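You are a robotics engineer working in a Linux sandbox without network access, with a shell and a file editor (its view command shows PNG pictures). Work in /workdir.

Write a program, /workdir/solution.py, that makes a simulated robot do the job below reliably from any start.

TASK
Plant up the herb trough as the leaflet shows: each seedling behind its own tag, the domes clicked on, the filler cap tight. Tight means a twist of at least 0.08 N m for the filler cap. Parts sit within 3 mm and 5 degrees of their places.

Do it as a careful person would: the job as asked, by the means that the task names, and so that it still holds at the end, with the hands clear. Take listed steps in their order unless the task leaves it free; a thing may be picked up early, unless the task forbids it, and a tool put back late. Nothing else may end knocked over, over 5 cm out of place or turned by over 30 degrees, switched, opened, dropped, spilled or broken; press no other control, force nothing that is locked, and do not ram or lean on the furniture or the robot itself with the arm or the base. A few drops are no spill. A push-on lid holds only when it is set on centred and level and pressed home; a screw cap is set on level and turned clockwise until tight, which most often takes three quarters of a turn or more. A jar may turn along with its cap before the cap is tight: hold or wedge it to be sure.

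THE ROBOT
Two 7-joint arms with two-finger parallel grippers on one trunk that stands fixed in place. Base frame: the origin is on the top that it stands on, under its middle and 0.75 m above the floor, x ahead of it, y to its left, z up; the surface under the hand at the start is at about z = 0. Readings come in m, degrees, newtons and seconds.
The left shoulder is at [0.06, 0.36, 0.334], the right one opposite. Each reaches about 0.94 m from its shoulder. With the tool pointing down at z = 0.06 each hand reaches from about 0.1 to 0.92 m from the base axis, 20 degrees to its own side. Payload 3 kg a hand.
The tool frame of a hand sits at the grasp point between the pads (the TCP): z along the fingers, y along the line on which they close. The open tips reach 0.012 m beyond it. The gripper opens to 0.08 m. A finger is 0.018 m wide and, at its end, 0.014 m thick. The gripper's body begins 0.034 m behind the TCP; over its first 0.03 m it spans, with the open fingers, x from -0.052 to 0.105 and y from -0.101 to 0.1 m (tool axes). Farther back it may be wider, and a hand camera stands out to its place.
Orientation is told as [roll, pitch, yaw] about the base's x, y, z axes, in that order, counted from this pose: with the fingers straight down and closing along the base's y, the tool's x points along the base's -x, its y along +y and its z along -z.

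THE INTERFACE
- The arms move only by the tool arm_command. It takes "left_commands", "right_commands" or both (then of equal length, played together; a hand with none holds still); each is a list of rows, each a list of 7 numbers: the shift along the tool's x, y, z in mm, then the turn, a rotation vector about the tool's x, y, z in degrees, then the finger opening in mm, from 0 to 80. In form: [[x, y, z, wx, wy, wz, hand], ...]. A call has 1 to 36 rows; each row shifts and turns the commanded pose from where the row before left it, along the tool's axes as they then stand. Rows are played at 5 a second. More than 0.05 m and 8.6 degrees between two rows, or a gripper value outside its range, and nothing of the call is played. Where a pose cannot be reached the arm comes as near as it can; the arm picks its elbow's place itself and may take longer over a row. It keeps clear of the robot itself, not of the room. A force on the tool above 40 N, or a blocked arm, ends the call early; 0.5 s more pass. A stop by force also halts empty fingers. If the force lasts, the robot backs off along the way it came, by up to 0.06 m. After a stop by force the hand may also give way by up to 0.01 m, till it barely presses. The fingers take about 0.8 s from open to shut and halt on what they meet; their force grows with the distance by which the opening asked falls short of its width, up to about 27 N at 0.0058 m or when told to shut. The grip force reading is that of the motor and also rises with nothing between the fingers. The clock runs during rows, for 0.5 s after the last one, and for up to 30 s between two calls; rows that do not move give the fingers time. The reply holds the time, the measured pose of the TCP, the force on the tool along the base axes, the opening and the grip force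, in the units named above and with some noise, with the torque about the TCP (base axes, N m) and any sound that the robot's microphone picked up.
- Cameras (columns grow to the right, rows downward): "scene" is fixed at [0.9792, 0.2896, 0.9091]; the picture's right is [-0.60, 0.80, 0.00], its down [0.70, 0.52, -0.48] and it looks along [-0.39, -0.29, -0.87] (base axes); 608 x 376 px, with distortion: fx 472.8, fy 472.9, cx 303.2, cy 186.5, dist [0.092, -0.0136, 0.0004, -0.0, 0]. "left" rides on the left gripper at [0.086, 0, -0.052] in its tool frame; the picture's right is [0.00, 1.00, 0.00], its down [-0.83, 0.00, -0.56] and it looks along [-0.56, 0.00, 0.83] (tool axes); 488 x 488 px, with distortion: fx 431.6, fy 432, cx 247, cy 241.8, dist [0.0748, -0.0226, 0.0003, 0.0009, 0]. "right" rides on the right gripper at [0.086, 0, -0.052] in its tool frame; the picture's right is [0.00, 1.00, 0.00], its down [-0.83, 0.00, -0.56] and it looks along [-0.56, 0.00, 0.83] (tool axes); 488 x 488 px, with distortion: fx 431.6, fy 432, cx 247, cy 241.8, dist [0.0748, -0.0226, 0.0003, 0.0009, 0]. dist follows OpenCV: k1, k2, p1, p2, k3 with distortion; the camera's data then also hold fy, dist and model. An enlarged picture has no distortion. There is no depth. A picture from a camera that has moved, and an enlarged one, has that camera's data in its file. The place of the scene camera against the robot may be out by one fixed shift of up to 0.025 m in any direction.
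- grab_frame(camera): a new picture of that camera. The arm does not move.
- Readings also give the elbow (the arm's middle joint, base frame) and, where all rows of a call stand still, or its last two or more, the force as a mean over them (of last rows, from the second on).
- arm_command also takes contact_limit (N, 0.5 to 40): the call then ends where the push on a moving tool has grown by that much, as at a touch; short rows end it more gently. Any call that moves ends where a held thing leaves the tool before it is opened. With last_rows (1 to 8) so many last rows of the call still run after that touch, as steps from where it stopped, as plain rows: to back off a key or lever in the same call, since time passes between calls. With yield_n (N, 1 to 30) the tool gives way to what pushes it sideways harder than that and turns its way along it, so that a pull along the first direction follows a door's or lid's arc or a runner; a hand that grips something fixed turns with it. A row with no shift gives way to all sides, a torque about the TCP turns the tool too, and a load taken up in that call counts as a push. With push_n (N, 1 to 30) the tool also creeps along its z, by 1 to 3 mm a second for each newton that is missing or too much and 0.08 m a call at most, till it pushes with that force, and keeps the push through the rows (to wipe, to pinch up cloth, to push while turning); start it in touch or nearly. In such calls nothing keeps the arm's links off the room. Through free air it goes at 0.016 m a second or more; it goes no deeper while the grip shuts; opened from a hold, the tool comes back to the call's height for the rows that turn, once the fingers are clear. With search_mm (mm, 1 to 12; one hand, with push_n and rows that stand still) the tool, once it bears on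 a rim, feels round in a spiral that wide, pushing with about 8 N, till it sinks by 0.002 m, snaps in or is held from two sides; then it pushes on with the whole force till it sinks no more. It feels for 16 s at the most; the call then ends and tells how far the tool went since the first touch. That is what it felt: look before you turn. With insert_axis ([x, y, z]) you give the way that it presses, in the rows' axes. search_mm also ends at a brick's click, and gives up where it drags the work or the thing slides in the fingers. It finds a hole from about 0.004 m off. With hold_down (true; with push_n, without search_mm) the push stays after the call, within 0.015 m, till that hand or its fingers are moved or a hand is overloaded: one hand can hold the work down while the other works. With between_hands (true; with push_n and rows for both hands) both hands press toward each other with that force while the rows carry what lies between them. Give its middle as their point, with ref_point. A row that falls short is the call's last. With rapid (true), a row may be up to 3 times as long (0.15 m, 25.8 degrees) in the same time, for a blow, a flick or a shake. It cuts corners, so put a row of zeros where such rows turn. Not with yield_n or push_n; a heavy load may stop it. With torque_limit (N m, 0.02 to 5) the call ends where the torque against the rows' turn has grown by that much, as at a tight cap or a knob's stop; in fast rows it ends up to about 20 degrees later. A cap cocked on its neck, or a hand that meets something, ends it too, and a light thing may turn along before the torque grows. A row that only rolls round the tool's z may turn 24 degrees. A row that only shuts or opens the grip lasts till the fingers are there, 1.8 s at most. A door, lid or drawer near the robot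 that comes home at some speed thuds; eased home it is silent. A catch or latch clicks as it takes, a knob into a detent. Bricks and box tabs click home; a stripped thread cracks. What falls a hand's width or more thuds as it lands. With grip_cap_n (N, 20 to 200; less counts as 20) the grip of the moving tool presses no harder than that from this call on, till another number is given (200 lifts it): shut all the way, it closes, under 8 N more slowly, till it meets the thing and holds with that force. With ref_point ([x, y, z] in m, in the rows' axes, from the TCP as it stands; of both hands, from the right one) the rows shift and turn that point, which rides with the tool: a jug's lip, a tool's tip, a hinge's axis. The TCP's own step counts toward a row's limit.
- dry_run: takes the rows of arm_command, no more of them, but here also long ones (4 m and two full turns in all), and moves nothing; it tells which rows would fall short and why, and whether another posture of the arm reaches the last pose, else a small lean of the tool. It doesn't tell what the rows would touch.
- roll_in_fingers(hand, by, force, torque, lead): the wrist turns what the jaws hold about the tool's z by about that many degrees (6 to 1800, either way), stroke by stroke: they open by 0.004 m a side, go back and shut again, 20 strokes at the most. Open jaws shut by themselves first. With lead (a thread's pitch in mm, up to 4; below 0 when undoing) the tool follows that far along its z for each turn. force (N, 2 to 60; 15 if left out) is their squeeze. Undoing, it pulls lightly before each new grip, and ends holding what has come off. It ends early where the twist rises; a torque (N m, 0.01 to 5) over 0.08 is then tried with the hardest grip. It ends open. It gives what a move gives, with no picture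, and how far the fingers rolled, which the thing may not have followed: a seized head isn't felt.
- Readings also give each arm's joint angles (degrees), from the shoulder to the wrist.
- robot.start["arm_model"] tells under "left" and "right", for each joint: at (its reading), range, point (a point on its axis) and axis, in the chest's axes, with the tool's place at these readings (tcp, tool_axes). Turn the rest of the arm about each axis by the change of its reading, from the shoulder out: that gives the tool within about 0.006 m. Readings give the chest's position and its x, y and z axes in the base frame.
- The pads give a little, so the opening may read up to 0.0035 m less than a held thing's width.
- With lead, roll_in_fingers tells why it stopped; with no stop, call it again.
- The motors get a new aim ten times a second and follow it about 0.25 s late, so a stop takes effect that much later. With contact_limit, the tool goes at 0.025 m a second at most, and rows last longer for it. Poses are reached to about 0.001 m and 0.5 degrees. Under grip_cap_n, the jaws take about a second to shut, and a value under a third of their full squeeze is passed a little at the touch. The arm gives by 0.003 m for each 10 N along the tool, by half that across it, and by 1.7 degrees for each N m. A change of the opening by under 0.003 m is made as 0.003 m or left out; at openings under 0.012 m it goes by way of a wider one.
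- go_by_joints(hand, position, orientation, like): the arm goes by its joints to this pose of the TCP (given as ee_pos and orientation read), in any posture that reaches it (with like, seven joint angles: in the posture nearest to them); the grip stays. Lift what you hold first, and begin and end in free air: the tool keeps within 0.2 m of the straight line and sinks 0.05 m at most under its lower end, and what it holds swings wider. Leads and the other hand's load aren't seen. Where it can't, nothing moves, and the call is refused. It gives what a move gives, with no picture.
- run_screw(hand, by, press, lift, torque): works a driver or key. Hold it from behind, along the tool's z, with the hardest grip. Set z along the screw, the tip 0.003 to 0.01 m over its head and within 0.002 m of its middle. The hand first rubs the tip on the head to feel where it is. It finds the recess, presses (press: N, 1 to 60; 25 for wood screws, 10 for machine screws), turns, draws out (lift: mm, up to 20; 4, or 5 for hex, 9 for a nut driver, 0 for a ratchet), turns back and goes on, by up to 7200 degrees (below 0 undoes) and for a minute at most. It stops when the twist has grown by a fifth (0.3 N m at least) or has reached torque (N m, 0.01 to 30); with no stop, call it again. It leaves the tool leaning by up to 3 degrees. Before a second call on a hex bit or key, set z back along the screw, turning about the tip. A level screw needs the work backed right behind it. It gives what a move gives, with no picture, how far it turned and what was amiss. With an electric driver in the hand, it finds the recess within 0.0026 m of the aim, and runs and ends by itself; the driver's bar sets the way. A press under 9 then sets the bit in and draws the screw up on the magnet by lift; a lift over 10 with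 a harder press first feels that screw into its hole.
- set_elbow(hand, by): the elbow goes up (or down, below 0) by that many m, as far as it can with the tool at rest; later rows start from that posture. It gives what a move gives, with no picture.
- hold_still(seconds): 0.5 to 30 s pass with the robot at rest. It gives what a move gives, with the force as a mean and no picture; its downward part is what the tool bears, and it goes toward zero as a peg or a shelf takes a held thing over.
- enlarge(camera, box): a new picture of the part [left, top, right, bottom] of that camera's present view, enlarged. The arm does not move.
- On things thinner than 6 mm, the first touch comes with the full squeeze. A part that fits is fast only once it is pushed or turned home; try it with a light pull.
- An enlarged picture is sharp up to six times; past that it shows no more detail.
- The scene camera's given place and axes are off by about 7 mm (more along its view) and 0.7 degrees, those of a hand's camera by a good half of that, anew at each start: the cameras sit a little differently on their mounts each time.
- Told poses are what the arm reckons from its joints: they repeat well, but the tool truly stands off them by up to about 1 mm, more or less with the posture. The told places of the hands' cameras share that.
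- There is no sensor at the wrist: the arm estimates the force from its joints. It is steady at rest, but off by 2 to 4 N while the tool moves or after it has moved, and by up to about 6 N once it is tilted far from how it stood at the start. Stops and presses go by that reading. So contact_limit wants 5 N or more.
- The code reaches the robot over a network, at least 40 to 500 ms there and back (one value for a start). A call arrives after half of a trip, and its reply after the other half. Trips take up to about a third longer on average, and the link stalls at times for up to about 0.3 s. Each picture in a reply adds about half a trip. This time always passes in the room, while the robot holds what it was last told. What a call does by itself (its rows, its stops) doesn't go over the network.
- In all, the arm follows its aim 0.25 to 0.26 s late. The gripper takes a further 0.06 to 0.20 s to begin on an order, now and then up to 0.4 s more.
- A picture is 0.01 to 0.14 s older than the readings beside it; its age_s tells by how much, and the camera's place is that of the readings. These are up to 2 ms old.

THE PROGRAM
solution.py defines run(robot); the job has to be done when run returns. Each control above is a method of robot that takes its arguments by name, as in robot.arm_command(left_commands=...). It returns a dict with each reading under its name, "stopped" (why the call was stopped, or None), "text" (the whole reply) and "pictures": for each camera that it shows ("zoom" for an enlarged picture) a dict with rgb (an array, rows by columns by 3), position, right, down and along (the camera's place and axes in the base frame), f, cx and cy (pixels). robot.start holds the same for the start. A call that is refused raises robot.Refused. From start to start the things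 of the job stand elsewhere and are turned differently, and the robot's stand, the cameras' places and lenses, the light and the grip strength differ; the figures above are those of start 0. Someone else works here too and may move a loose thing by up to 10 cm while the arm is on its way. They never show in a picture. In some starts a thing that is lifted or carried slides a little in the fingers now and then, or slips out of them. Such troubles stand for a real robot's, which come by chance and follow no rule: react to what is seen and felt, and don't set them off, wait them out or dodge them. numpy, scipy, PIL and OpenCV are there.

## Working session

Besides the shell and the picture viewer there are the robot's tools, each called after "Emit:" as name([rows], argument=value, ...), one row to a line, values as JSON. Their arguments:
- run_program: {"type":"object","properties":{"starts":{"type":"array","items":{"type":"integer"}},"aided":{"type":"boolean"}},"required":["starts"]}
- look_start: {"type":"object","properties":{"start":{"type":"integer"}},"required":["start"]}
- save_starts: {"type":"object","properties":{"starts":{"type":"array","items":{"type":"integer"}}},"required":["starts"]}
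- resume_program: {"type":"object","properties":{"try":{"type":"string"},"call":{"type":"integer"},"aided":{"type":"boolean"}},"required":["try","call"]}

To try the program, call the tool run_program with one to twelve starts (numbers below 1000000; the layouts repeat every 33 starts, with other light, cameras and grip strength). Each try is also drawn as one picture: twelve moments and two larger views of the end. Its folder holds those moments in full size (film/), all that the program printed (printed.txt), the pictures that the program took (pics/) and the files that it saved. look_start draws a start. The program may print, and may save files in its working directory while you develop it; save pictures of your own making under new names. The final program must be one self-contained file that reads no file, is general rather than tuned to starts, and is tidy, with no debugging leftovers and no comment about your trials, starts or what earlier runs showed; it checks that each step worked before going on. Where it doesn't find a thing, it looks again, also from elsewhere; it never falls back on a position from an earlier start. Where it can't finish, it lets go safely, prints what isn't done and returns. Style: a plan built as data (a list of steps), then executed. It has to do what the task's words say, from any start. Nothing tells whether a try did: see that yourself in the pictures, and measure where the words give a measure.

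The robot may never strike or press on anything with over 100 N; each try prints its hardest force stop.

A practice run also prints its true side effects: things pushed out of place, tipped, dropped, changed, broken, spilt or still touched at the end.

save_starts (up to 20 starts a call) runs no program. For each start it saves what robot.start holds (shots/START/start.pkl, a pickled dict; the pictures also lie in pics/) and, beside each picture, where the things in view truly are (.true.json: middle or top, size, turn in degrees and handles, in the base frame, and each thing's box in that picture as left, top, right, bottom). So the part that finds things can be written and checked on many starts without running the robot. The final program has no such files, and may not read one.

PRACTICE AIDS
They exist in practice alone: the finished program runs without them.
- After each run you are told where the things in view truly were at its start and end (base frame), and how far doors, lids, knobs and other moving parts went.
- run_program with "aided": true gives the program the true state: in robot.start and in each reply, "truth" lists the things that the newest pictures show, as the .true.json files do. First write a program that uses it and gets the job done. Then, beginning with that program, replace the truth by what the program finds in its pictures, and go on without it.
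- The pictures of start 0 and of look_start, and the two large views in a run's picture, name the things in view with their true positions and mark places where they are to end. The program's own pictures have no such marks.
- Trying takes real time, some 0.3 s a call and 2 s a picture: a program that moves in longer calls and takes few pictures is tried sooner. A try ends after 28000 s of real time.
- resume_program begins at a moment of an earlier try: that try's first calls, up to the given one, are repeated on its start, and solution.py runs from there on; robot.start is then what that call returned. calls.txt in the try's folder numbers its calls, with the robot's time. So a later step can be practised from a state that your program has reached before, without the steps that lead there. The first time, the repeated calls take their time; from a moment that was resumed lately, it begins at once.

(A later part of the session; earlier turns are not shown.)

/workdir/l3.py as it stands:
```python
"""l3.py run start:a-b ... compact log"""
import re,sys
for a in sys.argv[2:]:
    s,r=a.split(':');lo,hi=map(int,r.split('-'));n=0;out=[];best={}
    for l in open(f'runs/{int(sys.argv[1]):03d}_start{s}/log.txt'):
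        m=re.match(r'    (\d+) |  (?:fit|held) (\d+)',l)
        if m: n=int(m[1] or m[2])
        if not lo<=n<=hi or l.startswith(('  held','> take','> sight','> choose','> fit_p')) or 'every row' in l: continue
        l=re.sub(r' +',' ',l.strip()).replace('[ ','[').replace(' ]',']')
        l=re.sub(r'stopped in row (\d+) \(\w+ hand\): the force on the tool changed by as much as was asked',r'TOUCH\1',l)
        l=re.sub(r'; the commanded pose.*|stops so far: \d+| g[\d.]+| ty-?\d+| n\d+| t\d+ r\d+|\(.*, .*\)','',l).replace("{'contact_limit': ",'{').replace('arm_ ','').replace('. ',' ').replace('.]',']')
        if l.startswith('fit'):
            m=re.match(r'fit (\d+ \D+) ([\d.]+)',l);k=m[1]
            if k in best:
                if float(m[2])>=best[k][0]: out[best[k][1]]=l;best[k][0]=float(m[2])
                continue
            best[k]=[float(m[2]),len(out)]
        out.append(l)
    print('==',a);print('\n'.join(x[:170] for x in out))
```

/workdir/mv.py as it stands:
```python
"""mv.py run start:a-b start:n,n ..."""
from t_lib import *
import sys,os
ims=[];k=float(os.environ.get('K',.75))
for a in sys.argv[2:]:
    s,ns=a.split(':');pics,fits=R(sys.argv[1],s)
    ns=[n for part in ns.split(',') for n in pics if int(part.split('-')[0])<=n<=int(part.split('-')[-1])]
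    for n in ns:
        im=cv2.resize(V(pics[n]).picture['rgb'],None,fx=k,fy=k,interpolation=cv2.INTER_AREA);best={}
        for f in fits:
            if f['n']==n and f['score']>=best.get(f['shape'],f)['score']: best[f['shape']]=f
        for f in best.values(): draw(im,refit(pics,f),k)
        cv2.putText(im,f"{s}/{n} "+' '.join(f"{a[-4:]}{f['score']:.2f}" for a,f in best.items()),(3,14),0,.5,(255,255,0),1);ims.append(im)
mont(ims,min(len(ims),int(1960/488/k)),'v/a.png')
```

Emit:
run_program(starts=[1,3,5,6,8,12,16,17,20,21,22,32], aided=true)

```text
start 1: the program ran to its end; ended at 766 s after 295 calls; force stops 0; side effects: none; picture: runs/039_start1/film.png
truly, at the start (base frame, m): herb trough middle [0.511, -0.012, 0.031], turned 94.0 degrees; pot deck middle [0.495, -0.427, 0.025], turned 17.0 degrees; wick pot middle [0.666, -0.019, 0.027], turned -61.0 degrees; basil seedling middle [0.539, 0.303, 0.036], turned 81.0 degrees; basil tag middle [0.632, 0.374, 0.025], turned 81.0 degrees; wick pot middle [0.535, -0.285, 0.032], turned 95.0 degrees; chive seedling middle [0.546, 0.395, 0.038], turned -113.0 degrees; chive tag middle [0.605, 0.206, 0.025], turned 81.0 degrees; wick pot middle [0.449, -0.279, 0.032], turned 68.0 degrees; red kale seedling middle [0.526, 0.219, 0.035], turned 81.0 degrees; red kale tag middle [0.618, 0.29, 0.025], turned 81.0 degrees; filler cap middle [0.529, -0.217, 0.013], turned 95.0 degrees; clear dome middle [0.432, 0.234, 0.047], turned 81.0 degrees; clear dome middle [0.445, 0.318, 0.047], turned 81.0 degrees; clear dome middle [0.459, 0.402, 0.047], turned 81.0 degrees; parts tray middle [0.529, 0.304, 0.012], turned 81.0 degrees
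truly, at the end (base frame, m): herb trough middle [0.511, -0.012, 0.031], turned 94.0 degrees; pot deck middle [0.51, -0.055, 0.073], turned 86.0 degrees; wick pot middle [0.666, -0.019, 0.027], turned -61.0 degrees; basil seedling middle [0.539, 0.303, 0.036], turned 81.0 degrees; basil tag middle [0.632, 0.374, 0.025], turned 81.0 degrees; wick pot middle [0.535, -0.285, 0.032], turned 95.0 degrees; chive seedling middle [0.546, 0.395, 0.038], turned -113.0 degrees; chive tag middle [0.605, 0.206, 0.025], turned 81.0 degrees; wick pot middle [0.449, -0.279, 0.032], turned 68.0 degrees; red kale seedling middle [0.526, 0.219, 0.035], turned 81.0 degrees; red kale tag middle [0.618, 0.29, 0.025], turned 81.0 degrees; filler cap middle [0.529, -0.217, 0.013], turned 95.0 degrees; clear dome middle [0.432, 0.234, 0.047], turned 81.0 degrees; clear dome middle [0.445, 0.318, 0.047], turned 81.0 degrees; clear dome middle [0.459, 0.402, 0.047], turned 81.0 degrees; orange walking shorts middle [0.259, 0.672, 0.028], its own corners (two of the hem, then the upper outer ends) [[0.222, 0.696, 0.001], [0.229, 0.602, 0.001], [0.215, 0.589, 0.044], [0.194, 0.715, 0.011]], the middle of its top edge [0.249, 0.589, 0.051], 22% lying open
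37 DEV DROP 0 0.77
38 deck: dropped
112 deck: the trough is not to be seen
172 deck: the trough is not to be seen
232 deck: the trough is not to be seen
293 deck: the trough is not to be seen
295 Not done: deck, filler cap, pot, pot, pot, basil seedling, chive seedling, red kale seedling, basil tag, chive tag, red kale tag, dome, dome, dome

start 3: the program ran to its end; ended at 1305 s after 534 calls; force stops 0; side effects: none; picture: runs/039_start3/film.png
truly, at the start (base frame, m): herb trough middle [0.456, -0.047, 0.031], turned 84.0 degrees; pot deck middle [0.484, -0.424, 0.025], turned -177.0 degrees; wick pot middle [0.574, -0.235, 0.032], turned 152.0 degrees; basil seedling middle [0.523, 0.258, 0.036], turned 82.0 degrees; basil tag middle [0.615, 0.331, 0.025], turned 82.0 degrees; wick pot middle [0.478, -0.318, 0.032], turned 93.0 degrees; chive seedling middle [0.536, 0.343, 0.038], turned 82.0 degrees; chive tag middle [0.59, 0.163, 0.025], turned 82.0 degrees; wick pot middle [0.384, -0.311, 0.032], turned -94.0 degrees; red kale seedling middle [0.511, 0.174, 0.035], turned 82.0 degrees; red kale tag middle [0.602, 0.247, 0.025], turned 82.0 degrees; filler cap middle [0.459, -0.249, 0.013], turned 128.0 degrees; clear dome middle [0.417, 0.188, 0.047], turned 82.0 degrees; clear dome middle [0.429, 0.272, 0.047], turned 82.0 degrees; clear dome middle [0.442, 0.356, 0.047], turned 82.0 degrees; parts tray middle [0.513, 0.26, 0.012], turned 82.0 degrees
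truly, at the end (base frame, m): herb trough middle [0.456, -0.047, 0.031], turned 84.0 degrees; pot deck middle [0.456, -0.047, 0.067], turned 84.0 degrees; wick pot middle [0.44, -0.136, 0.048], turned 152.0 degrees; basil seedling middle [0.523, 0.258, 0.036], turned 82.0 degrees; basil tag middle [0.615, 0.331, 0.025], turned 82.0 degrees; wick pot middle [0.446, -0.065, 0.048], turned -110.0 degrees; chive seedling middle [0.536, 0.343, 0.038], turned 82.0 degrees; chive tag middle [0.59, 0.163, 0.025], turned 82.0 degrees; wick pot middle [0.454, 0.004, 0.048], turned 13.0 degrees; red kale seedling middle [0.511, 0.174, 0.035], turned 82.0 degrees; red kale tag middle [0.602, 0.247, 0.025], turned 82.0 degrees; clear dome middle [0.417, 0.188, 0.047], turned 82.0 degrees; clear dome middle [0.429, 0.272, 0.047], turned 82.0 degrees; clear dome middle [0.442, 0.356, 0.047], turned 82.0 degrees; folded shorts middle [0.519, 0.672, 0.024], turned 89.0 degrees; orange walking shorts middle [0.243, 0.644, 0.028], its own corners (two of the hem, then the upper outer ends) [[0.206, 0.668, 0.001], [0.211, 0.574, 0.001], [0.197, 0.562, 0.044], [0.179, 0.689, 0.011]], the middle of its top edge [0.231, 0.561, 0.051], 22% lying open
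36 DEV DROP 0 0.90
37 deck: dropped
109 DEV DROP 1 0.68
110 filler cap: dropped
184 filler cap: the filler cap is not to be seen
239 filler cap: the filler cap is not to be seen
293 filler cap: the filler cap is not to be seen
347 filler cap: the filler cap is not to be seen
347 FAILED 1
360 DEV DROP 2 0.91
361 pot: dropped
409 DEV DROP 3 0.44
410 pot: dropped
460 pot: the pot is not where it was
478 DEV DROP 4 0.42
479 pot: dropped
534 All done.

start 5: the program ran to its end; ended at 1912 s after 689 calls; force stops 0; side effects: herb pot0 on the floor; picture: runs/039_start5/film.png
truly, at the start (base frame, m): herb trough middle [0.551, -0.099, 0.031], turned 73.0 degrees; pot deck middle [0.459, -0.488, 0.025], turned -15.0 degrees; wick pot middle [0.663, -0.43, 0.032], turned 74.0 degrees; basil seedling middle [0.562, 0.221, 0.036], turned 99.0 degrees; basil tag middle [0.628, 0.318, 0.025], turned 99.0 degrees; wick pot middle [0.556, -0.371, 0.032], turned 88.0 degrees; chive seedling middle [0.549, 0.305, 0.038], turned 99.0 degrees; chive tag middle [0.655, 0.15, 0.025], turned 99.0 degrees; wick pot middle [0.469, -0.347, 0.032], turned 127.0 degrees; red kale seedling middle [0.576, 0.137, 0.035], turned 99.0 degrees; red kale tag middle [0.641, 0.234, 0.025], turned 99.0 degrees; filler cap middle [0.559, -0.302, 0.013], turned 88.0 degrees; clear dome middle [0.482, 0.122, 0.047], turned 99.0 degrees; clear dome middle [0.469, 0.206, 0.047], turned 99.0 degrees; clear dome middle [0.474, 0.301, 0.034], turned -18.0 degrees; parts tray middle [0.552, 0.22, 0.012], turned 99.0 degrees
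truly, at the end (base frame, m): herb trough middle [0.551, -0.099, 0.031], turned 73.0 degrees; pot deck middle [0.551, -0.1, 0.067], turned 73.0 degrees; wick pot middle [0.935, -0.032, -0.723], turned 66.0 degrees; basil seedling middle [0.562, 0.221, 0.036], turned 99.0 degrees; basil tag middle [0.628, 0.318, 0.025], turned 99.0 degrees; wick pot middle [0.517, -0.184, 0.048], turned -76.0 degrees; chive seedling middle [0.549, 0.305, 0.038], turned 99.0 degrees; chive tag middle [0.655, 0.15, 0.025], turned 99.0 degrees; wick pot middle [0.538, -0.117, 0.048], turned -115.0 degrees; red kale seedling middle [0.576, 0.137, 0.035], turned 99.0 degrees; red kale tag middle [0.641, 0.234, 0.025], turned 99.0 degrees; filler cap middle [0.576, 0.006, 0.069], turned 48.0 degrees; clear dome middle [0.482, 0.122, 0.047], turned 99.0 degrees; clear dome middle [0.469, 0.206, 0.047], turned 99.0 degrees; clear dome middle [0.474, 0.301, 0.034], turned -18.0 degrees; orange walking shorts middle [0.27, 0.572, 0.028], its own corners (two of the hem, then the upper outer ends) [[0.233, 0.595, 0.001], [0.242, 0.501, 0.001], [0.228, 0.487, 0.044], [0.204, 0.614, 0.011]], the middle of its top edge [0.262, 0.489, 0.051], 22% lying open
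36 DEV DROP 0 0.30
37 deck: dropped
111 filler cap: the filler cap is not where it was
120 filler cap: the filler cap is not where it was
130 filler cap: the filler cap is not where it was
148 DEV DROP 1 0.91
149 filler cap: dropped
257 DEV DROP 2 0.24
258 pot: dropped
312 DEV DROP 3 0.70
313 pot: dropped
469 pot: the pot is not to be seen
524 pot: the pot is not to be seen
578 pot: the pot is not to be seen
632 pot: the pot is not to be seen
686 pot: the pot is not to be seen
689 Not done: pot, basil seedling, chive seedling, red kale seedling, basil tag, chive tag, red kale tag, dome, dome, dome

start 6: the program ran to its end; ended at 837 s after 329 calls; force stops 0; side effects: none; picture: runs/039_start6/film.png
truly, at the start (base frame, m): herb trough middle [0.51, -0.076, 0.031], turned 84.0 degrees; pot deck middle [0.559, -0.531, 0.023], turned 174.0 degrees; wick pot middle [0.672, -0.204, 0.027], turned 4.0 degrees; basil seedling middle [0.597, 0.227, 0.036], turned 81.0 degrees; basil tag middle [0.689, 0.299, 0.025], turned 81.0 degrees; wick pot middle [0.519, -0.362, 0.032], turned 86.0 degrees; chive seedling middle [0.61, 0.311, 0.038], turned 81.0 degrees; chive tag middle [0.664, 0.131, 0.025], turned 81.0 degrees; wick pot middle [0.407, -0.324, 0.032], turned -120.0 degrees; red kale seedling middle [0.567, 0.133, 0.035], turned 48.0 degrees; red kale tag middle [0.676, 0.215, 0.025], turned 81.0 degrees; filler cap middle [0.523, -0.293, 0.013], turned 86.0 degrees; clear dome middle [0.491, 0.157, 0.047], turned 81.0 degrees; clear dome middle [0.503, 0.241, 0.047], turned 81.0 degrees; clear dome middle [0.516, 0.325, 0.047], turned 81.0 degrees; parts tray middle [0.587, 0.229, 0.012], turned 81.0 degrees
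truly, at the end (base frame, m): herb trough middle [0.509, -0.076, 0.031], turned 84.0 degrees; pot deck middle [0.51, -0.075, 0.067], turned 84.0 degrees; wick pot middle [0.492, -0.164, 0.048], turned -21.0 degrees; basil seedling middle [0.597, 0.227, 0.036], turned 81.0 degrees; basil tag middle [0.689, 0.299, 0.025], turned 81.0 degrees; wick pot middle [0.506, -0.025, 0.048], turned 46.0 degrees; chive seedling middle [0.61, 0.311, 0.038], turned 81.0 degrees; chive tag middle [0.664, 0.131, 0.025], turned 81.0 degrees; wick pot middle [0.5, -0.094, 0.048], turned -78.0 degrees; red kale seedling middle [0.567, 0.133, 0.035], turned 48.0 degrees; red kale tag middle [0.676, 0.215, 0.025], turned 81.0 degrees; filler cap middle [0.513, 0.033, 0.069], turned -75.0 degrees; clear dome middle [0.491, 0.157, 0.047], turned 81.0 degrees; clear dome middle [0.503, 0.241, 0.047], turned 81.0 degrees; clear dome middle [0.516, 0.325, 0.047], turned 81.0 degrees; orange walking shorts middle [0.336, 0.619, 0.028], its own corners (two of the hem, then the upper outer ends) [[0.302, 0.646, 0.001], [0.3, 0.552, 0.001], [0.285, 0.54, 0.044], [0.276, 0.668, 0.011]], the middle of its top edge [0.319, 0.538, 0.051], 22% lying open
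43 deck: stopped in row 3 (right hand): the held thing left the tool; the commanded pose is now the measured one
62 DEV DROP 0 0.64
63 deck: dropped
122 DEV DROP 1 0.13
123 filler cap: dropped
189 DEV DROP 2 0.90
190 pot: dropped
237 DEV DROP 3 0.78
238 pot: dropped
291 DEV DROP 4 0.91
292 pot: dropped
329 All done.

start 8: the program ran to its end; ended at 1226 s after 541 calls; force stops 0; side effects: none; picture: runs/039_start8/film.png
truly, at the start (base frame, m): herb trough middle [0.544, -0.035, 0.031], turned 80.0 degrees; pot deck middle [0.442, -0.47, 0.023], turned -162.0 degrees; wick pot middle [0.627, -0.305, 0.032], turned -111.0 degrees; basil seedling middle [0.566, 0.293, 0.036], turned 93.0 degrees; basil tag middle [0.642, 0.381, 0.025], turned 93.0 degrees; wick pot middle [0.532, -0.309, 0.032], turned 82.0 degrees; chive seedling middle [0.562, 0.378, 0.038], turned 93.0 degrees; chive tag middle [0.649, 0.211, 0.025], turned 93.0 degrees; wick pot middle [0.443, -0.296, 0.032], turned 82.0 degrees; red kale seedling middle [0.569, 0.208, 0.035], turned 93.0 degrees; red kale tag middle [0.646, 0.296, 0.025], turned 93.0 degrees; filler cap middle [0.542, -0.24, 0.013], turned 82.0 degrees; clear dome middle [0.475, 0.204, 0.047], turned 93.0 degrees; clear dome middle [0.471, 0.289, 0.047], turned 93.0 degrees; clear dome middle [0.467, 0.373, 0.047], turned 93.0 degrees; herb trough leaflet middle [0.231, -0.054, 0.133], turned 80.0 degrees
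truly, at the end (base frame, m): herb trough middle [0.544, -0.035, 0.031], turned 80.0 degrees; pot deck middle [0.544, -0.034, 0.067], turned 80.0 degrees; wick pot middle [0.545, 0.017, 0.048], turned 66.0 degrees; basil seedling middle [0.566, 0.293, 0.036], turned 93.0 degrees; wick pot middle [0.521, -0.122, 0.048], turned -87.0 degrees; chive seedling middle [0.562, 0.378, 0.038], turned 93.0 degrees; chive tag middle [0.649, 0.211, 0.025], turned 93.0 degrees; wick pot middle [0.533, -0.053, 0.048], turned 104.0 degrees; red kale seedling middle [0.569, 0.208, 0.035], turned 93.0 degrees; filler cap middle [0.521, -0.358, 0.013], turned 64.0 degrees; clear dome middle [0.475, 0.204, 0.047], turned 93.0 degrees; clear dome middle [0.471, 0.289, 0.047], turned 93.0 degrees; clear dome middle [0.467, 0.373, 0.047], turned 93.0 degrees; orange walking shorts middle [0.29, 0.642, 0.028], its own corners (two of the hem, then the upper outer ends) [[0.254, 0.667, 0.001], [0.258, 0.573, 0.001], [0.244, 0.56, 0.044], [0.227, 0.688, 0.011]], the middle of its top edge [0.278, 0.56, 0.051], 22% lying open; folded shorts middle [0.566, 0.667, 0.024], turned 88.0 degrees; folded shorts middle [0.586, 0.681, 0.008], turned 86.0 degrees
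38 DEV DROP 0 0.87
39 deck: dropped
118 DEV DROP 1 0.37
119 filler cap: dropped
203 filler cap: the filler cap did not go down into its seat
211 filler cap: the filler cap did not go down into its seat
217 filler cap: the filler cap did not go down into its seat
223 filler cap: the filler cap did not go down into its seat
253 filler cap: the filler cap did not go down into its seat
259 filler cap: the filler cap did not go down into its seat
265 filler cap: the filler cap did not go down into its seat
271 filler cap: the filler cap did not go down into its seat
289 filler cap: the filler cap is not where it was
312 filler cap: the filler cap did not go down into its seat
320 filler cap: the filler cap did not go down into its seat
326 filler cap: the filler cap did not go down into its seat
332 filler cap: the filler cap did not go down into its seat
342 FAILED 1
355 DEV DROP 2 0.33
356 pot: dropped
412 DEV DROP 3 0.69
413 pot: dropped
466 DEV DROP 4 0.80
467 pot: dropped
541 All done.

start 12: the program ran to its end; ended at 1921 s after 773 calls; force stops 0; side effects: herb pot2 on the floor; picture: runs/039_start12/film.png
truly, at the start (base frame, m): herb trough middle [0.503, -0.052, 0.031], turned 80.0 degrees; pot deck middle [0.407, -0.454, 0.025], turned -179.0 degrees; wick pot middle [0.581, -0.338, 0.032], turned 84.0 degrees; basil seedling middle [0.536, 0.293, 0.036], turned 83.0 degrees; basil tag middle [0.626, 0.367, 0.025], turned 83.0 degrees; wick pot middle [0.492, -0.329, 0.032], turned 84.0 degrees; chive seedling middle [0.562, 0.373, 0.038], turned 173.0 degrees; chive tag middle [0.605, 0.199, 0.025], turned 83.0 degrees; wick pot middle [0.641, -0.13, 0.027], turned 162.0 degrees; red kale seedling middle [0.526, 0.208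, 0.035], turned 83.0 degrees; red kale tag middle [0.615, 0.283, 0.025], turned 83.0 degrees; filler cap middle [0.499, -0.26, 0.013], turned 84.0 degrees; clear dome middle [0.431, 0.22, 0.047], turned 83.0 degrees; clear dome middle [0.442, 0.304, 0.047], turned 83.0 degrees; clear dome middle [0.452, 0.389, 0.047], turned 83.0 degrees; parts tray middle [0.526, 0.294, 0.012], turned 83.0 degrees
truly, at the end (base frame, m): herb trough middle [0.502, -0.052, 0.031], turned 79.0 degrees; pot deck middle [0.503, -0.052, 0.067], turned 79.0 degrees; wick pot middle [0.478, -0.139, 0.048], turned 85.0 degrees; basil seedling middle [0.536, 0.293, 0.036], turned 83.0 degrees; basil tag middle [0.626, 0.367, 0.025], turned 83.0 degrees; wick pot middle [0.491, -0.071, 0.048], turned 34.0 degrees; chive seedling middle [0.562, 0.373, 0.038], turned 173.0 degrees; chive tag middle [0.605, 0.199, 0.025], turned 83.0 degrees; wick pot middle [1.33, 0.02, -0.719], turned 161.0 degrees; red kale seedling middle [0.526, 0.208, 0.035], turned 83.0 degrees; red kale tag middle [0.615, 0.283, 0.025], turned 83.0 degrees; filler cap middle [0.459, -0.402, 0.013], turned 62.0 degrees; clear dome middle [0.431, 0.22, 0.047], turned 83.0 degrees; clear dome middle [0.442, 0.304, 0.047], turned 83.0 degrees; clear dome middle [0.452, 0.389, 0.047], turned 83.0 degrees; orange walking shorts middle [0.303, 0.646, 0.028], its own corners (two of the hem, then the upper outer ends) [[0.268, 0.673, 0.001], [0.267, 0.578, 0.001], [0.252, 0.567, 0.044], [0.242, 0.695, 0.011]], the middle of its top edge [0.286, 0.564, 0.051], 22% lying open
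38 DEV DROP 0 0.18
39 deck: dropped
107 filler cap: the filler cap is not where it was
118 filler cap: the filler cap is not where it was
136 DEV DROP 1 0.28
137 filler cap: dropped
205 filler cap: the filler cap did not go down into its seat
211 filler cap: the filler cap did not go down into its seat
217 filler cap: the filler cap did not go down into its seat
223 filler cap: the filler cap did not go down into its seat
253 filler cap: the filler cap did not go down into its seat
259 filler cap: the filler cap did not go down into its seat
265 filler cap: the filler cap did not go down into its seat
271 filler cap: the filler cap did not go down into its seat
281 FAILED 1
294 DEV DROP 2 0.19
295 pot: dropped
362 pot: the pot is not to be seen
447 DEV DROP 3 0.13
448 pot: dropped
554 pot: the pot is not to be seen
608 pot: the pot is not to be seen
662 pot: the pot is not to be seen
716 pot: the pot is not to be seen
770 pot: the pot is not to be seen
773 Not done: pot, basil seedling, chive seedling, red kale seedling, basil tag, chive tag, red kale tag, dome, dome, dome

start 16: the program ran to its end; ended at 1000 s after 359 calls; force stops 0; side effects: none; picture: runs/039_start16/film.png
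truly, at the start (base frame, m): herb trough middle [0.525, 0.012, 0.031], turned 85.0 degrees; pot deck middle [0.464, -0.424, 0.025], turned -159.0 degrees; wick pot middle [0.631, -0.28, 0.032], turned 89.0 degrees; basil seedling middle [0.508, 0.329, 0.036], turned 86.0 degrees; basil tag middle [0.594, 0.409, 0.025], turned 86.0 degrees; wick pot middle [0.541, -0.279, 0.032], turned 89.0 degrees; chive seedling middle [0.514, 0.414, 0.038], turned 86.0 degrees; chive tag middle [0.582, 0.239, 0.025], turned 86.0 degrees; wick pot middle [0.656, -0.066, 0.027], turned 76.0 degrees; red kale seedling middle [0.502, 0.263, 0.035], turned -145.0 degrees; red kale tag middle [0.588, 0.324, 0.025], turned 86.0 degrees; filler cap middle [0.542, -0.21, 0.013], turned 89.0 degrees; clear dome middle [0.408, 0.251, 0.047], turned 86.0 degrees; clear dome middle [0.413, 0.336, 0.047], turned 86.0 degrees; clear dome middle [0.419, 0.421, 0.047], turned 86.0 degrees; folded shorts middle [0.481, 0.713, 0.024], turned 94.0 degrees
truly, at the end (base frame, m): herb trough middle [0.524, 0.012, 0.031], turned 86.0 degrees; pot deck middle [0.525, 0.012, 0.067], turned 86.0 degrees; wick pot middle [0.52, 0.062, 0.048], turned 152.0 degrees; basil seedling middle [0.508, 0.329, 0.036], turned 86.0 degrees; basil tag middle [0.594, 0.409, 0.025], turned 86.0 degrees; wick pot middle [0.515, -0.008, 0.048], turned 109.0 degrees; chive seedling middle [0.514, 0.414, 0.038], turned 86.0 degrees; chive tag middle [0.582, 0.239, 0.025], turned 86.0 degrees; wick pot middle [0.51, -0.077, 0.048], turned 70.0 degrees; red kale seedling middle [0.502, 0.263, 0.035], turned -145.0 degrees; red kale tag middle [0.588, 0.324, 0.025], turned 86.0 degrees; filler cap middle [0.525,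 0.121, 0.069], turned -77.0 degrees; clear dome middle [0.408, 0.251, 0.047], turned 86.0 degrees; clear dome middle [0.413, 0.336, 0.047], turned 86.0 degrees; clear dome middle [0.419, 0.421, 0.047], turned 86.0 degrees; folded shorts middle [0.481, 0.713, 0.024], turned 94.0 degrees
38 DEV DROP 0 0.92
39 deck: dropped
117 DEV DROP 1 0.57
118 filler cap: dropped
180 DEV DROP 2 0.68
181 pot: dropped
234 DEV DROP 3 0.11
235 pot: dropped
304 DEV DROP 4 0.28
305 pot: dropped
359 All done.

start 17: the program ran to its end; ended at 891 s after 354 calls; force stops 0; side effects: none; picture: runs/039_start17/film.png
truly, at the start (base frame, m): herb trough middle [0.526, -0.058, 0.031], turned 76.0 degrees; pot deck middle [0.466, -0.509, 0.023], turned -178.0 degrees; wick pot middle [0.416, -0.342, 0.032], turned -125.0 degrees; basil seedling middle [0.583, 0.267, 0.036], turned 85.0 degrees; basil tag middle [0.67, 0.345, 0.025], turned 85.0 degrees; wick pot middle [0.504, -0.338, 0.032], turned 89.0 degrees; chive seedling middle [0.602, 0.357, 0.038], turned 142.0 degrees; chive tag middle [0.655, 0.176, 0.025], turned 85.0 degrees; wick pot middle [0.713, -0.105, 0.027], turned 128.0 degrees; red kale seedling middle [0.575, 0.183, 0.035], turned 85.0 degrees; red kale tag middle [0.663, 0.26, 0.025], turned 85.0 degrees; filler cap middle [0.505, -0.269, 0.013], turned 89.0 degrees; clear dome middle [0.481, 0.191, 0.047], turned 85.0 degrees; clear dome middle [0.488, 0.276, 0.047], turned 85.0 degrees; clear dome middle [0.496, 0.36, 0.047], turned 85.0 degrees; parts tray middle [0.573, 0.268, 0.012], turned 85.0 degrees
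truly, at the end (base frame, m): herb trough middle [0.526, -0.058, 0.031], turned 76.0 degrees; pot deck middle [0.527, -0.059, 0.067], turned 76.0 degrees; wick pot middle [0.532, -0.008, 0.048], turned 92.0 degrees; basil seedling middle [0.583, 0.267, 0.036], turned 85.0 degrees; basil tag middle [0.67, 0.345, 0.025], turned 85.0 degrees; wick pot middle [0.515, -0.075, 0.048], turned -174.0 degrees; chive seedling middle [0.602, 0.357, 0.038], turned 142.0 degrees; chive tag middle [0.655, 0.176, 0.025], turned 85.0 degrees; wick pot middle [0.498, -0.144, 0.048], turned -3.0 degrees; red kale seedling middle [0.575, 0.183, 0.035], turned 85.0 degrees; red kale tag middle [0.663, 0.26, 0.025], turned 85.0 degrees; filler cap middle [0.468, -0.204, 0.008], turned -2.0 degrees; clear dome middle [0.481, 0.191, 0.047], turned 85.0 degrees; clear dome middle [0.488, 0.276, 0.047], turned 85.0 degrees; clear dome middle [0.496, 0.36, 0.047], turned 85.0 degrees; orange walking shorts middle [0.342, 0.636, 0.028], its own corners (two of the hem, then the upper outer ends) [[0.308, 0.663, 0.001], [0.306, 0.569, 0.001], [0.291, 0.557, 0.044], [0.282, 0.685, 0.011]], the middle of its top edge [0.325, 0.555, 0.051], 22% lying open
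36 DEV DROP 0 0.20
37 deck: dropped
108 DEV DROP 1 0.34
109 filler cap: dropped
149 filler cap: the filler cap is out of reach
162 filler cap: the filler cap is out of reach
177 filler cap: the filler cap is out of reach
191 filler cap: the filler cap is out of reach
192 FAILED 1
205 DEV DROP 2 0.54
206 pot: dropped
258 DEV DROP 3 0.58
259 pot: dropped
310 DEV DROP 4 0.38
311 pot: dropped
354 All done.

start 20: the program ran to its end; ended at 2237 s after 730 calls; force stops 0; side effects: none; picture: runs/039_start20/film.png
truly, at the start (base frame, m): herb trough middle [0.542, -0.095, 0.031], turned 104.0 degrees; pot deck middle [0.585, -0.526, 0.024], turned 9.0 degrees; wick pot middle [0.685, -0.226, 0.027], turned -44.0 degrees; basil seedling middle [0.553, 0.246, 0.036], turned 86.0 degrees; basil tag middle [0.638, 0.326, 0.025], turned 86.0 degrees; wick pot middle [0.569, -0.377, 0.032], turned 94.0 degrees; chive seedling middle [0.565, 0.348, 0.038], turned -177.0 degrees; chive tag middle [0.627, 0.156, 0.025], turned 86.0 degrees; wick pot middle [0.383, -0.36, 0.027], turned 100.0 degrees; red kale seedling middle [0.547, 0.161, 0.035], turned 86.0 degrees; red kale tag middle [0.632, 0.241, 0.025], turned 86.0 degrees; filler cap middle [0.564, -0.308, 0.013], turned 94.0 degrees; clear dome middle [0.452, 0.167, 0.047], turned 86.0 degrees; clear dome middle [0.458, 0.252, 0.047], turned 86.0 degrees; clear dome middle [0.463, 0.336, 0.047], turned 86.0 degrees; parts tray middle [0.543, 0.246, 0.012], turned 86.0 degrees
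truly, at the end (base frame, m): herb trough middle [0.542, -0.095, 0.031], turned 104.0 degrees; pot deck middle [0.542, -0.095, 0.067], turned 103.0 degrees; wick pot middle [0.555, -0.185, 0.048], turned -5.0 degrees; basil seedling middle [0.553, 0.246, 0.036], turned 86.0 degrees; basil tag middle [0.638, 0.326, 0.025], turned 86.0 degrees; wick pot middle [0.539, -0.117, 0.048], turned 119.0 degrees; chive seedling middle [0.539, -0.116, 0.081], turned -100.0 degrees; chive tag middle [0.584, -0.107, 0.07], turned 103.0 degrees; wick pot middle [0.523, -0.049, 0.048], turned -153.0 degrees; red kale seedling middle [0.619, 0.059, 0.03], turned 134.0 degrees; red kale tag middle [0.632, 0.241, 0.025], turned 86.0 degrees; filler cap middle [0.564, -0.308, 0.013], turned 94.0 degrees; clear dome middle [0.447, 0.055, 0.029], turned -114.0 degrees; clear dome middle [0.555, -0.185, 0.105], turned 23.0 degrees; clear dome middle [0.539, -0.117, 0.105], turned 31.0 degrees; folded shorts middle [0.525, 0.617, 0.024], turned 92.0 degrees
226 DEV DROP 11 0.37
227 dome: dropped
258 dome: the fingers did not close on the dome
307 DEV DROP 12 0.42
308 dome: dropped
446 DEV DROP 13 0.82
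447 dome: dropped
508 dome: the dome is not to be seen
590 dome: the dome is not to be seen
644 dome: the dome is not to be seen
727 dome: the dome is not to be seen
727 FAILED 13
730 All done.

start 21: the program ran to its end; ended at 1488 s after 462 calls; force stops 0; side effects: none; picture: runs/039_start21/film.png
truly, at the start (base frame, m): herb trough middle [0.513, -0.085, 0.031], turned 96.0 degrees; pot deck middle [0.46, -0.515, 0.024], turned 18.0 degrees; wick pot middle [0.651, -0.139, 0.027], turned -59.0 degrees; basil seedling middle [0.551, 0.232, 0.036], turned 90.0 degrees; basil tag middle [0.63, 0.317, 0.025], turned 90.0 degrees; wick pot middle [0.491, -0.355, 0.032], turned 84.0 degrees; chive seedling middle [0.55, 0.317, 0.038], turned 90.0 degrees; chive tag middle [0.631, 0.147, 0.025], turned 90.0 degrees; wick pot middle [0.209, -0.361, 0.027], turned 148.0 degrees; red kale seedling middle [0.551, 0.147, 0.035], turned 90.0 degrees; red kale tag middle [0.631, 0.232, 0.025], turned 90.0 degrees; filler cap middle [0.499, -0.287, 0.013], turned 84.0 degrees; clear dome middle [0.456, 0.146, 0.047], turned 90.0 degrees; clear dome middle [0.456, 0.231, 0.047], turned 90.0 degrees; clear dome middle [0.455, 0.316, 0.047], turned 90.0 degrees; parts tray middle [0.541, 0.232, 0.012], turned 90.0 degrees
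truly, at the end (base frame, m): herb trough middle [0.513, -0.085, 0.031], turned 96.0 degrees; pot deck middle [0.514, -0.085, 0.067], turned 96.0 degrees; wick pot middle [0.516, -0.175, 0.048], turned -24.0 degrees; basil seedling middle [0.55, 0.232, 0.036], turned 90.0 degrees; wick pot middle [0.508, -0.105, 0.048], turned 148.0 degrees; chive seedling middle [0.509, -0.104, 0.081], turned 125.0 degrees; chive tag middle [0.555, -0.101, 0.07], turned 97.0 degrees; wick pot middle [0.501, -0.036, 0.048], turned -134.0 degrees; red kale seedling middle [0.551, 0.147, 0.035], turned 90.0 degrees; filler cap middle [0.499, -0.287, 0.013], turned 84.0 degrees; clear dome middle [0.448, -0.376, 0.034], turned -59.0 degrees; clear dome middle [0.455, 0.231, 0.047], turned 90.0 degrees; clear dome middle [0.455, 0.316, 0.047], turned 90.0 degrees; orange walking shorts middle [0.309, 0.612, 0.028], its own corners (two of the hem, then the upper outer ends) [[0.275, 0.639, 0.001], [0.273, 0.544, 0.001], [0.257, 0.533, 0.044], [0.248, 0.661, 0.011]], the middle of its top edge [0.291, 0.53, 0.051], 22% lying open; folded shorts middle [0.586, 0.62, 0.024], turned 85.0 degrees; parts tray middle [0.487, -0.391, 0.007], turned 84.0 degrees
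202 DEV DROP 11 0.74
203 dome: dropped
223 dome: the dome is not where it was
243 dome: the dome is not where it was
261 dome: the dome is not where it was
278 dome: the left hand fell short of its goal
279 FAILED 11
295 dome: the dome is not where it was
316 dome: the dome is not where it was
334 dome: the dome is not where it was
352 dome: the left hand fell short of its goal
371 dome: the dome is not where it was
372 FAILED 12
387 dome: the dome is not where it was
406 dome: the dome is not where it was
424 dome: the dome is not where it was
440 dome: the left hand fell short of its goal
459 dome: the dome is not where it was
460 FAILED 13
462 All done.

start 22: the program ran to its end; ended at 1654 s after 597 calls; force stops 0; side effects: none; picture: runs/039_start22/film.png
truly, at the start (base frame, m): herb trough middle [0.525, -0.154, 0.031], turned 91.0 degrees; pot deck middle [0.409, -0.526, 0.025], turned -3.0 degrees; wick pot middle [0.638, -0.408, 0.032], turned 32.0 degrees; basil seedling middle [0.564, 0.151, 0.036], turned 91.0 degrees; basil tag middle [0.642, 0.238, 0.025], turned 91.0 degrees; wick pot middle [0.518, -0.436, 0.032], turned 84.0 degrees; chive seedling middle [0.549, 0.25, 0.038], turned 105.0 degrees; chive tag middle [0.646, 0.068, 0.025], turned 91.0 degrees; red kale seedling middle [0.566, 0.066, 0.035], turned 91.0 degrees; red kale tag middle [0.644, 0.153, 0.025], turned 91.0 degrees; filler cap middle [0.532, -0.359, 0.013], turned -117.0 degrees; clear dome middle [0.477, 0.051, 0.034], turned 166.0 degrees; clear dome middle [0.469, 0.149, 0.047], turned 91.0 degrees; clear dome middle [0.474, 0.251, 0.034], turned -9.0 degrees; parts tray middle [0.554, 0.151, 0.012], turned 91.0 degrees; folded shorts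 middle [0.569, 0.563, 0.024], turned 88.0 degrees
truly, at the end (base frame, m): herb trough middle [0.525, -0.154, 0.031], turned 91.0 degrees; pot deck middle [0.524, -0.154, 0.067], turned 91.0 degrees; wick pot middle [0.516, -0.173, 0.048], turned 56.0 degrees; basil seedling middle [0.564, 0.151, 0.036], turned 91.0 degrees; basil tag middle [0.642, 0.238, 0.025], turned 91.0 degrees; wick pot middle [0.514, -0.104, 0.048], turned 130.0 degrees; chive seedling middle [0.515, -0.173, 0.081], turned 87.0 degrees; chive tag middle [0.562, -0.173, 0.07], turned 91.0 degrees; wick pot middle [0.517, -0.243, 0.048], turned -27.0 degrees; red kale seedling middle [0.581, 0.11, 0.022], turned 151.0 degrees; red kale tag middle [0.644, 0.153, 0.025], turned 91.0 degrees; filler cap middle [0.532, -0.359, 0.013], turned -117.0 degrees; clear dome middle [0.516, -0.173, 0.105], turned 16.0 degrees; clear dome middle [0.517, -0.243, 0.105], turned 102.0 degrees; clear dome middle [0.514, -0.104, 0.105], turned 100.0 degrees; orange walking shorts middle [0.293, 0.542, 0.028], its own corners (two of the hem, then the upper outer ends) [[0.257, 0.567, 0.001], [0.26, 0.473, 0.001], [0.245, 0.46, 0.044], [0.23, 0.588, 0.011]], the middle of its top edge [0.279, 0.459, 0.051], 22% lying open
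195 DEV DROP 11 0.91
196 dome: dropped
361 DEV DROP 12 0.57
362 dome: dropped
503 DEV DROP 13 0.65
504 dome: dropped
597 All done.

start 32: the program ran to its end; ended at 2022 s after 789 calls; force stops 0; side effects: none; picture: runs/039_start32/film.png
truly, at the start (base frame, m): herb trough middle [0.508, -0.085, 0.031], turned 88.0 degrees; pot deck middle [0.384, -0.472, 0.024], turned 1.0 degrees; wick pot middle [0.433, -0.323, 0.032], turned -124.0 degrees; basil seedling middle [0.574, 0.225, 0.036], turned 84.0 degrees; basil tag middle [0.661, 0.302, 0.025], turned 84.0 degrees; wick pot middle [0.507, -0.373, 0.032], turned 82.0 degrees; chive seedling middle [0.582, 0.309, 0.038], turned 84.0 degrees; chive tag middle [0.645, 0.132, 0.025], turned 84.0 degrees; wick pot middle [0.653, -0.22, 0.027], turned -36.0 degrees; red kale seedling middle [0.565, 0.14, 0.035], turned 84.0 degrees; red kale tag middle [0.653, 0.217, 0.025], turned 84.0 degrees; filler cap middle [0.516, -0.305, 0.013], turned 82.0 degrees; clear dome middle [0.471, 0.149, 0.047], turned 84.0 degrees; clear dome middle [0.495, 0.231, 0.034], turned -95.0 degrees; clear dome middle [0.487, 0.318, 0.047], turned 84.0 degrees; parts tray middle [0.564, 0.226, 0.012], turned 84.0 degrees
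truly, at the end (base frame, m): herb trough middle [0.508, -0.084, 0.031], turned 88.0 degrees; pot deck middle [0.508, -0.084, 0.067], turned 87.0 degrees; wick pot middle [0.499, -0.104, 0.048], turned -53.0 degrees; basil seedling middle [0.58, 0.301, 0.036], turned -64.0 degrees; basil tag middle [0.662, 0.302, 0.025], turned 84.0 degrees; wick pot middle [0.502, -0.033, 0.048], turned 124.0 degrees; chive seedling middle [0.498, -0.105, 0.081], turned 33.0 degrees; chive tag middle [0.545, -0.106, 0.07], turned 88.0 degrees; wick pot middle [0.496, -0.173, 0.048], turned -18.0 degrees; red kale seedling middle [0.64, 0.021, 0.03], turned 3.0 degrees; red kale tag middle [0.653, 0.217, 0.025], turned 84.0 degrees; filler cap middle [0.523, -0.304, 0.013], turned 78.0 degrees; clear dome middle [0.499, -0.104, 0.105], turned -81.0 degrees; clear dome middle [0.502, -0.033, 0.105], turned 147.0 degrees; clear dome middle [0.496, -0.173, 0.105], turned 62.0 degrees; orange walking shorts middle [0.333, 0.608, 0.028], its own corners (two of the hem, then the upper outer ends) [[0.299, 0.636, 0.001], [0.296, 0.541, 0.001], [0.281, 0.53, 0.044], [0.273, 0.658, 0.011]], the middle of its top edge [0.315, 0.527, 0.051], 22% lying open
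194 DEV DROP 11 0.31
195 dome: dropped
251 dome: the fingers did not close on the dome
345 dome: the dome is not to be seen
380 dome: the fingers did not close on the dome
514 DEV DROP 12 0.53
515 dome: dropped
656 DEV DROP 13 0.44
657 dome: dropped
789 All done.
```

```bash
cd /workdir; python l3.py 39 1:36-46 5:310-318 12:446-452 21:203-224 | cut -c1-150; K=.6 python mv.py 39 1:42 3:114,116 17:115 20:451-455 21:212-223
```

```text
== 1:36-46
36 r 3 [506.4 -415.1 79.6] [-0.2 -1.4 106.7] F [-0.4 -0.8 -1.6] w4.7 j11
fit 37 deck 0.93 0.30 [494.7 -426.7 63.3] y16.6 l[1.7 0.1] d [0 -0 -0.1] ERR [-0.3 0.1 0.3] tt2
> set_in right deck
PRINT DEV DROP 0 0.77
38 r 32 [501.3 2 108.3] [0.2 -0.1 -175.8] F [0.3 -2.4 2] w0.0 j31
PRINT deck: dropped
> recover
39 r 4 [501.4 1.3 157.8] [0.2 -0.1 -175.8] F [0.3 -0.6 -1.4] w0.0 j35
fit 40 deck 0.17 0.29 [514.3 -12.5 142] y94.2 l[1 -13.3] d [-0.4 0.1 0.1] ERR [2.7 42.3 75.8] tt0
41 go_b r 0 {'hand': 'right', 'position': [0.5015628295431958, 0.001530684814671873, 0.15799669547038553], 'orientation': [0.20361470059878461, -0.129
42 r 36 [542.8 13 293.6] [0.3 33.8 38.3] F [-1.2 -1.5 -1.3] w79.6 j-10
43 r 3 [543 12.9 293.5] [-0.2 34.2 37.5] F [-0.6 -1.2 -1.1] w79.6 j-10
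scene deck [510.9 -12.9 9.3] y94.1 l[-0 0.3]
> inspect trough
SAVE c44
45 r 4 [543.3 13.2 289.5] [-0.2 34.1 37.5] F [0.8 -2 -0.3] w79.6 j-10
== 5:310-318
310 r 6 {30} [663.2 -430.9 84.7] [0 -0.3 42.3] F [0 -1.7 -0.7] w48.8 j-6
311 r 3 [663.2 -430.9 107.3] [0 -0.3 42.3] F [0.4 0.5 -1.7] w48.8 j-6
fit 312 pot 0.77 0.91 [663.9 -430.2 49.7] y42.3 l[0.4 0] d [-0 0.1 -0.4] ERR [0.9 0.6 0.2] tt0
> set_in right pot
PRINT DEV DROP 3 0.70
313 r 32 [537.1 -115.9 142.9] [-0.5 -0.2 42.5] F [0.9 -1.9 -0.1] w0.0 j4
PRINT pot: dropped
> recover
314 r 4 [537.2 -115.5 193.6] [-0.5 -0.2 42.5] F [0.3 -0.5 -1.6] w0.0 j5
fit 315 pot 0.13 0.55 [538.3 -115.2 139.8] y42.5 l[-0.1 -0.2] d [0 -0.1 0.8] ERR [-38.8 32.8 78.3] tt62
316 r 13 [587.7 -79.2 248.1] [-0.1 34.5 28.4] F [-0.2 0.9 0.6] w80.1 j4
fit 317 deck 0.93 0.73 [551.4 -99.4 61.1] y72.6 l[-0 0] d [0.1 -0.3 0] ERR [0.4 0.6 1.1] tt0
SAVE c317
318 r 4 [574.4 -94.8 237] [0 34.3 26.7] F [0.9 1.6 1.7] w80.1 j3
scene pot [569.9 -169.5 72.8] y161.6 l[-57.5 21.5]
scene pot None
missing ['pot']
== 12:446-452
446 r 3 [619.8 -17.4 103.6] [-0.2 -0.2 165.6] F [-0.1 -1 -0.7] w47.2 j28
fit 447 pot 0.75 0.75 [619.8 -17.5 45.1] y165.7 l[-0.3 0.3] d [0 0.1 -0.1] ERR [-0.1 0.6 -0.4] tt1
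> set_in right pot
PRINT DEV DROP 3 0.13
448 r 25 [489.7 -69.6 144.7] [-0.1 0.1 108.7] F [-1 -0.2 -0.7] w0.0 j27
PRINT pot: dropped
> recover
449 r 4 [490.1 -69.9 194.7] [-0.1 0.1 108.7] F [0 -0.4 -1.3] w0.0 j29
fit 450 pot 0.14 0.65 [489.6 -70.9 129.9] y108.7 l[-0.3 0.6] d [-0.7 -0.3 -0.1] ERR [13.9 68.2 108.4] tt0
451 go_b r 0 {'hand': 'right', 'position': [0.49003190815356285, -0.06997945047194881, 0.19419219441416724], 'orientation': [0.0024781314646420047, 0.
452 r 25 [534.7 -26.8 247.7] [-0.1 34.3 34.9] F [1.1 -0.6 -0.1] w80.0 j-2
== 21:203-224
203 r 31 [515.3 -177 224] [-0.4 0.3 66.3] F [-2.6 0.6 0.1] w0.0 j21
PRINT dome: dropped
> recover
204 r 4 [515 -176.8 274] [-0.4 0.3 66.3] F [-1.6 -0.1 0.3] w0.0 j20
fit 205 knob 0.01 0.33 [515.6 -176.9 182.3] y66.4 l[-0.3 -0.2] d [-0.1 0 0.2] ERR [71.4 193.3 189.6] tt90
206 r 17 [547.9 -63.2 249] [-0.3 34.1 30.6] F [-0.8 -0.5 0] w79.9 j21
fit 207 deck 1.00 0.61 [514.1 -84.5 60.1] y96.2 l[-0.3 0.1] d [0.9 1.6 0.7] ERR [0.1 0.5 0.1] tt0
SAVE c207
208 r 7 [553.6 -160.9 243.4] [0.2 34.3 22] F [-0.7 0.9 0] w79.9 j17
scene dome [508.9 -170.8 131.5] y-13.4 l[146.3 -40.7]
> inspect dome
210 r 11 [583.3 -130.4 238.7] [0 54.8 36] F [-1.6 -0.7 0.8] w79.9 j16
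212 r 29 [518.9 -230.5 233.2] [-0.1 0.3 111.1] F [-1 1.6 0] w79.9 j28
214 go_b r 0 {'hand': 'right', 'position': [0.5187389666302006, -0.23043374100743108, 0.23295780372695613], 'orientation': [-0.04567678087565581, 0.29
215 r 33 [470.6 -161.4 232.7] [-0.1 0.1 -38.9] F [-1.2 0.1 0.7] w79.9 j17
217 r 22 [486.4 -201.3 347] [0 19.7 36.2] F [-1.9 -0.9 -1.2] w79.9 j12
fit 211 dome 0.36 1.00 [524.2 -161.8 107.8] y-78.7 l[102.6 -75.1] d [-0 0 0.1] ERR [56.7 187.7 48.8] tt90
219 r 16 [398.1 -558.8 360.6] [0 0.2 -0.5] F [-0.5 0.1 0.3] w79.9 j-18
> pick left dome at22 lean120
221 go_b l 0 {'hand': 'left', 'position': [0.4007, 0.5582, 0.3627], 'orientation': [0.29999999999999993, 0.4000000000000006, -0.09999999999999998], 'l
222 l 33 [482.4 -208.3 159.3] [9.1 32.4 -115.9] F [0 0 0.7] w69.7 j27
fit 223 dome 0.42 1.00 [506.8 -174.3 129.4] y-76.8 l[147.1 -25.5] d [-0.2 0 -0.5] ERR [55.2 181 59.9] tt90
PRINT dome: the dome is not where it was
> recover
224 l 3 [463.6 -227.9 200.6] [9.1 32.4 -115.9] F [-1.3 -0.9 0.4] w69.7 j28
```

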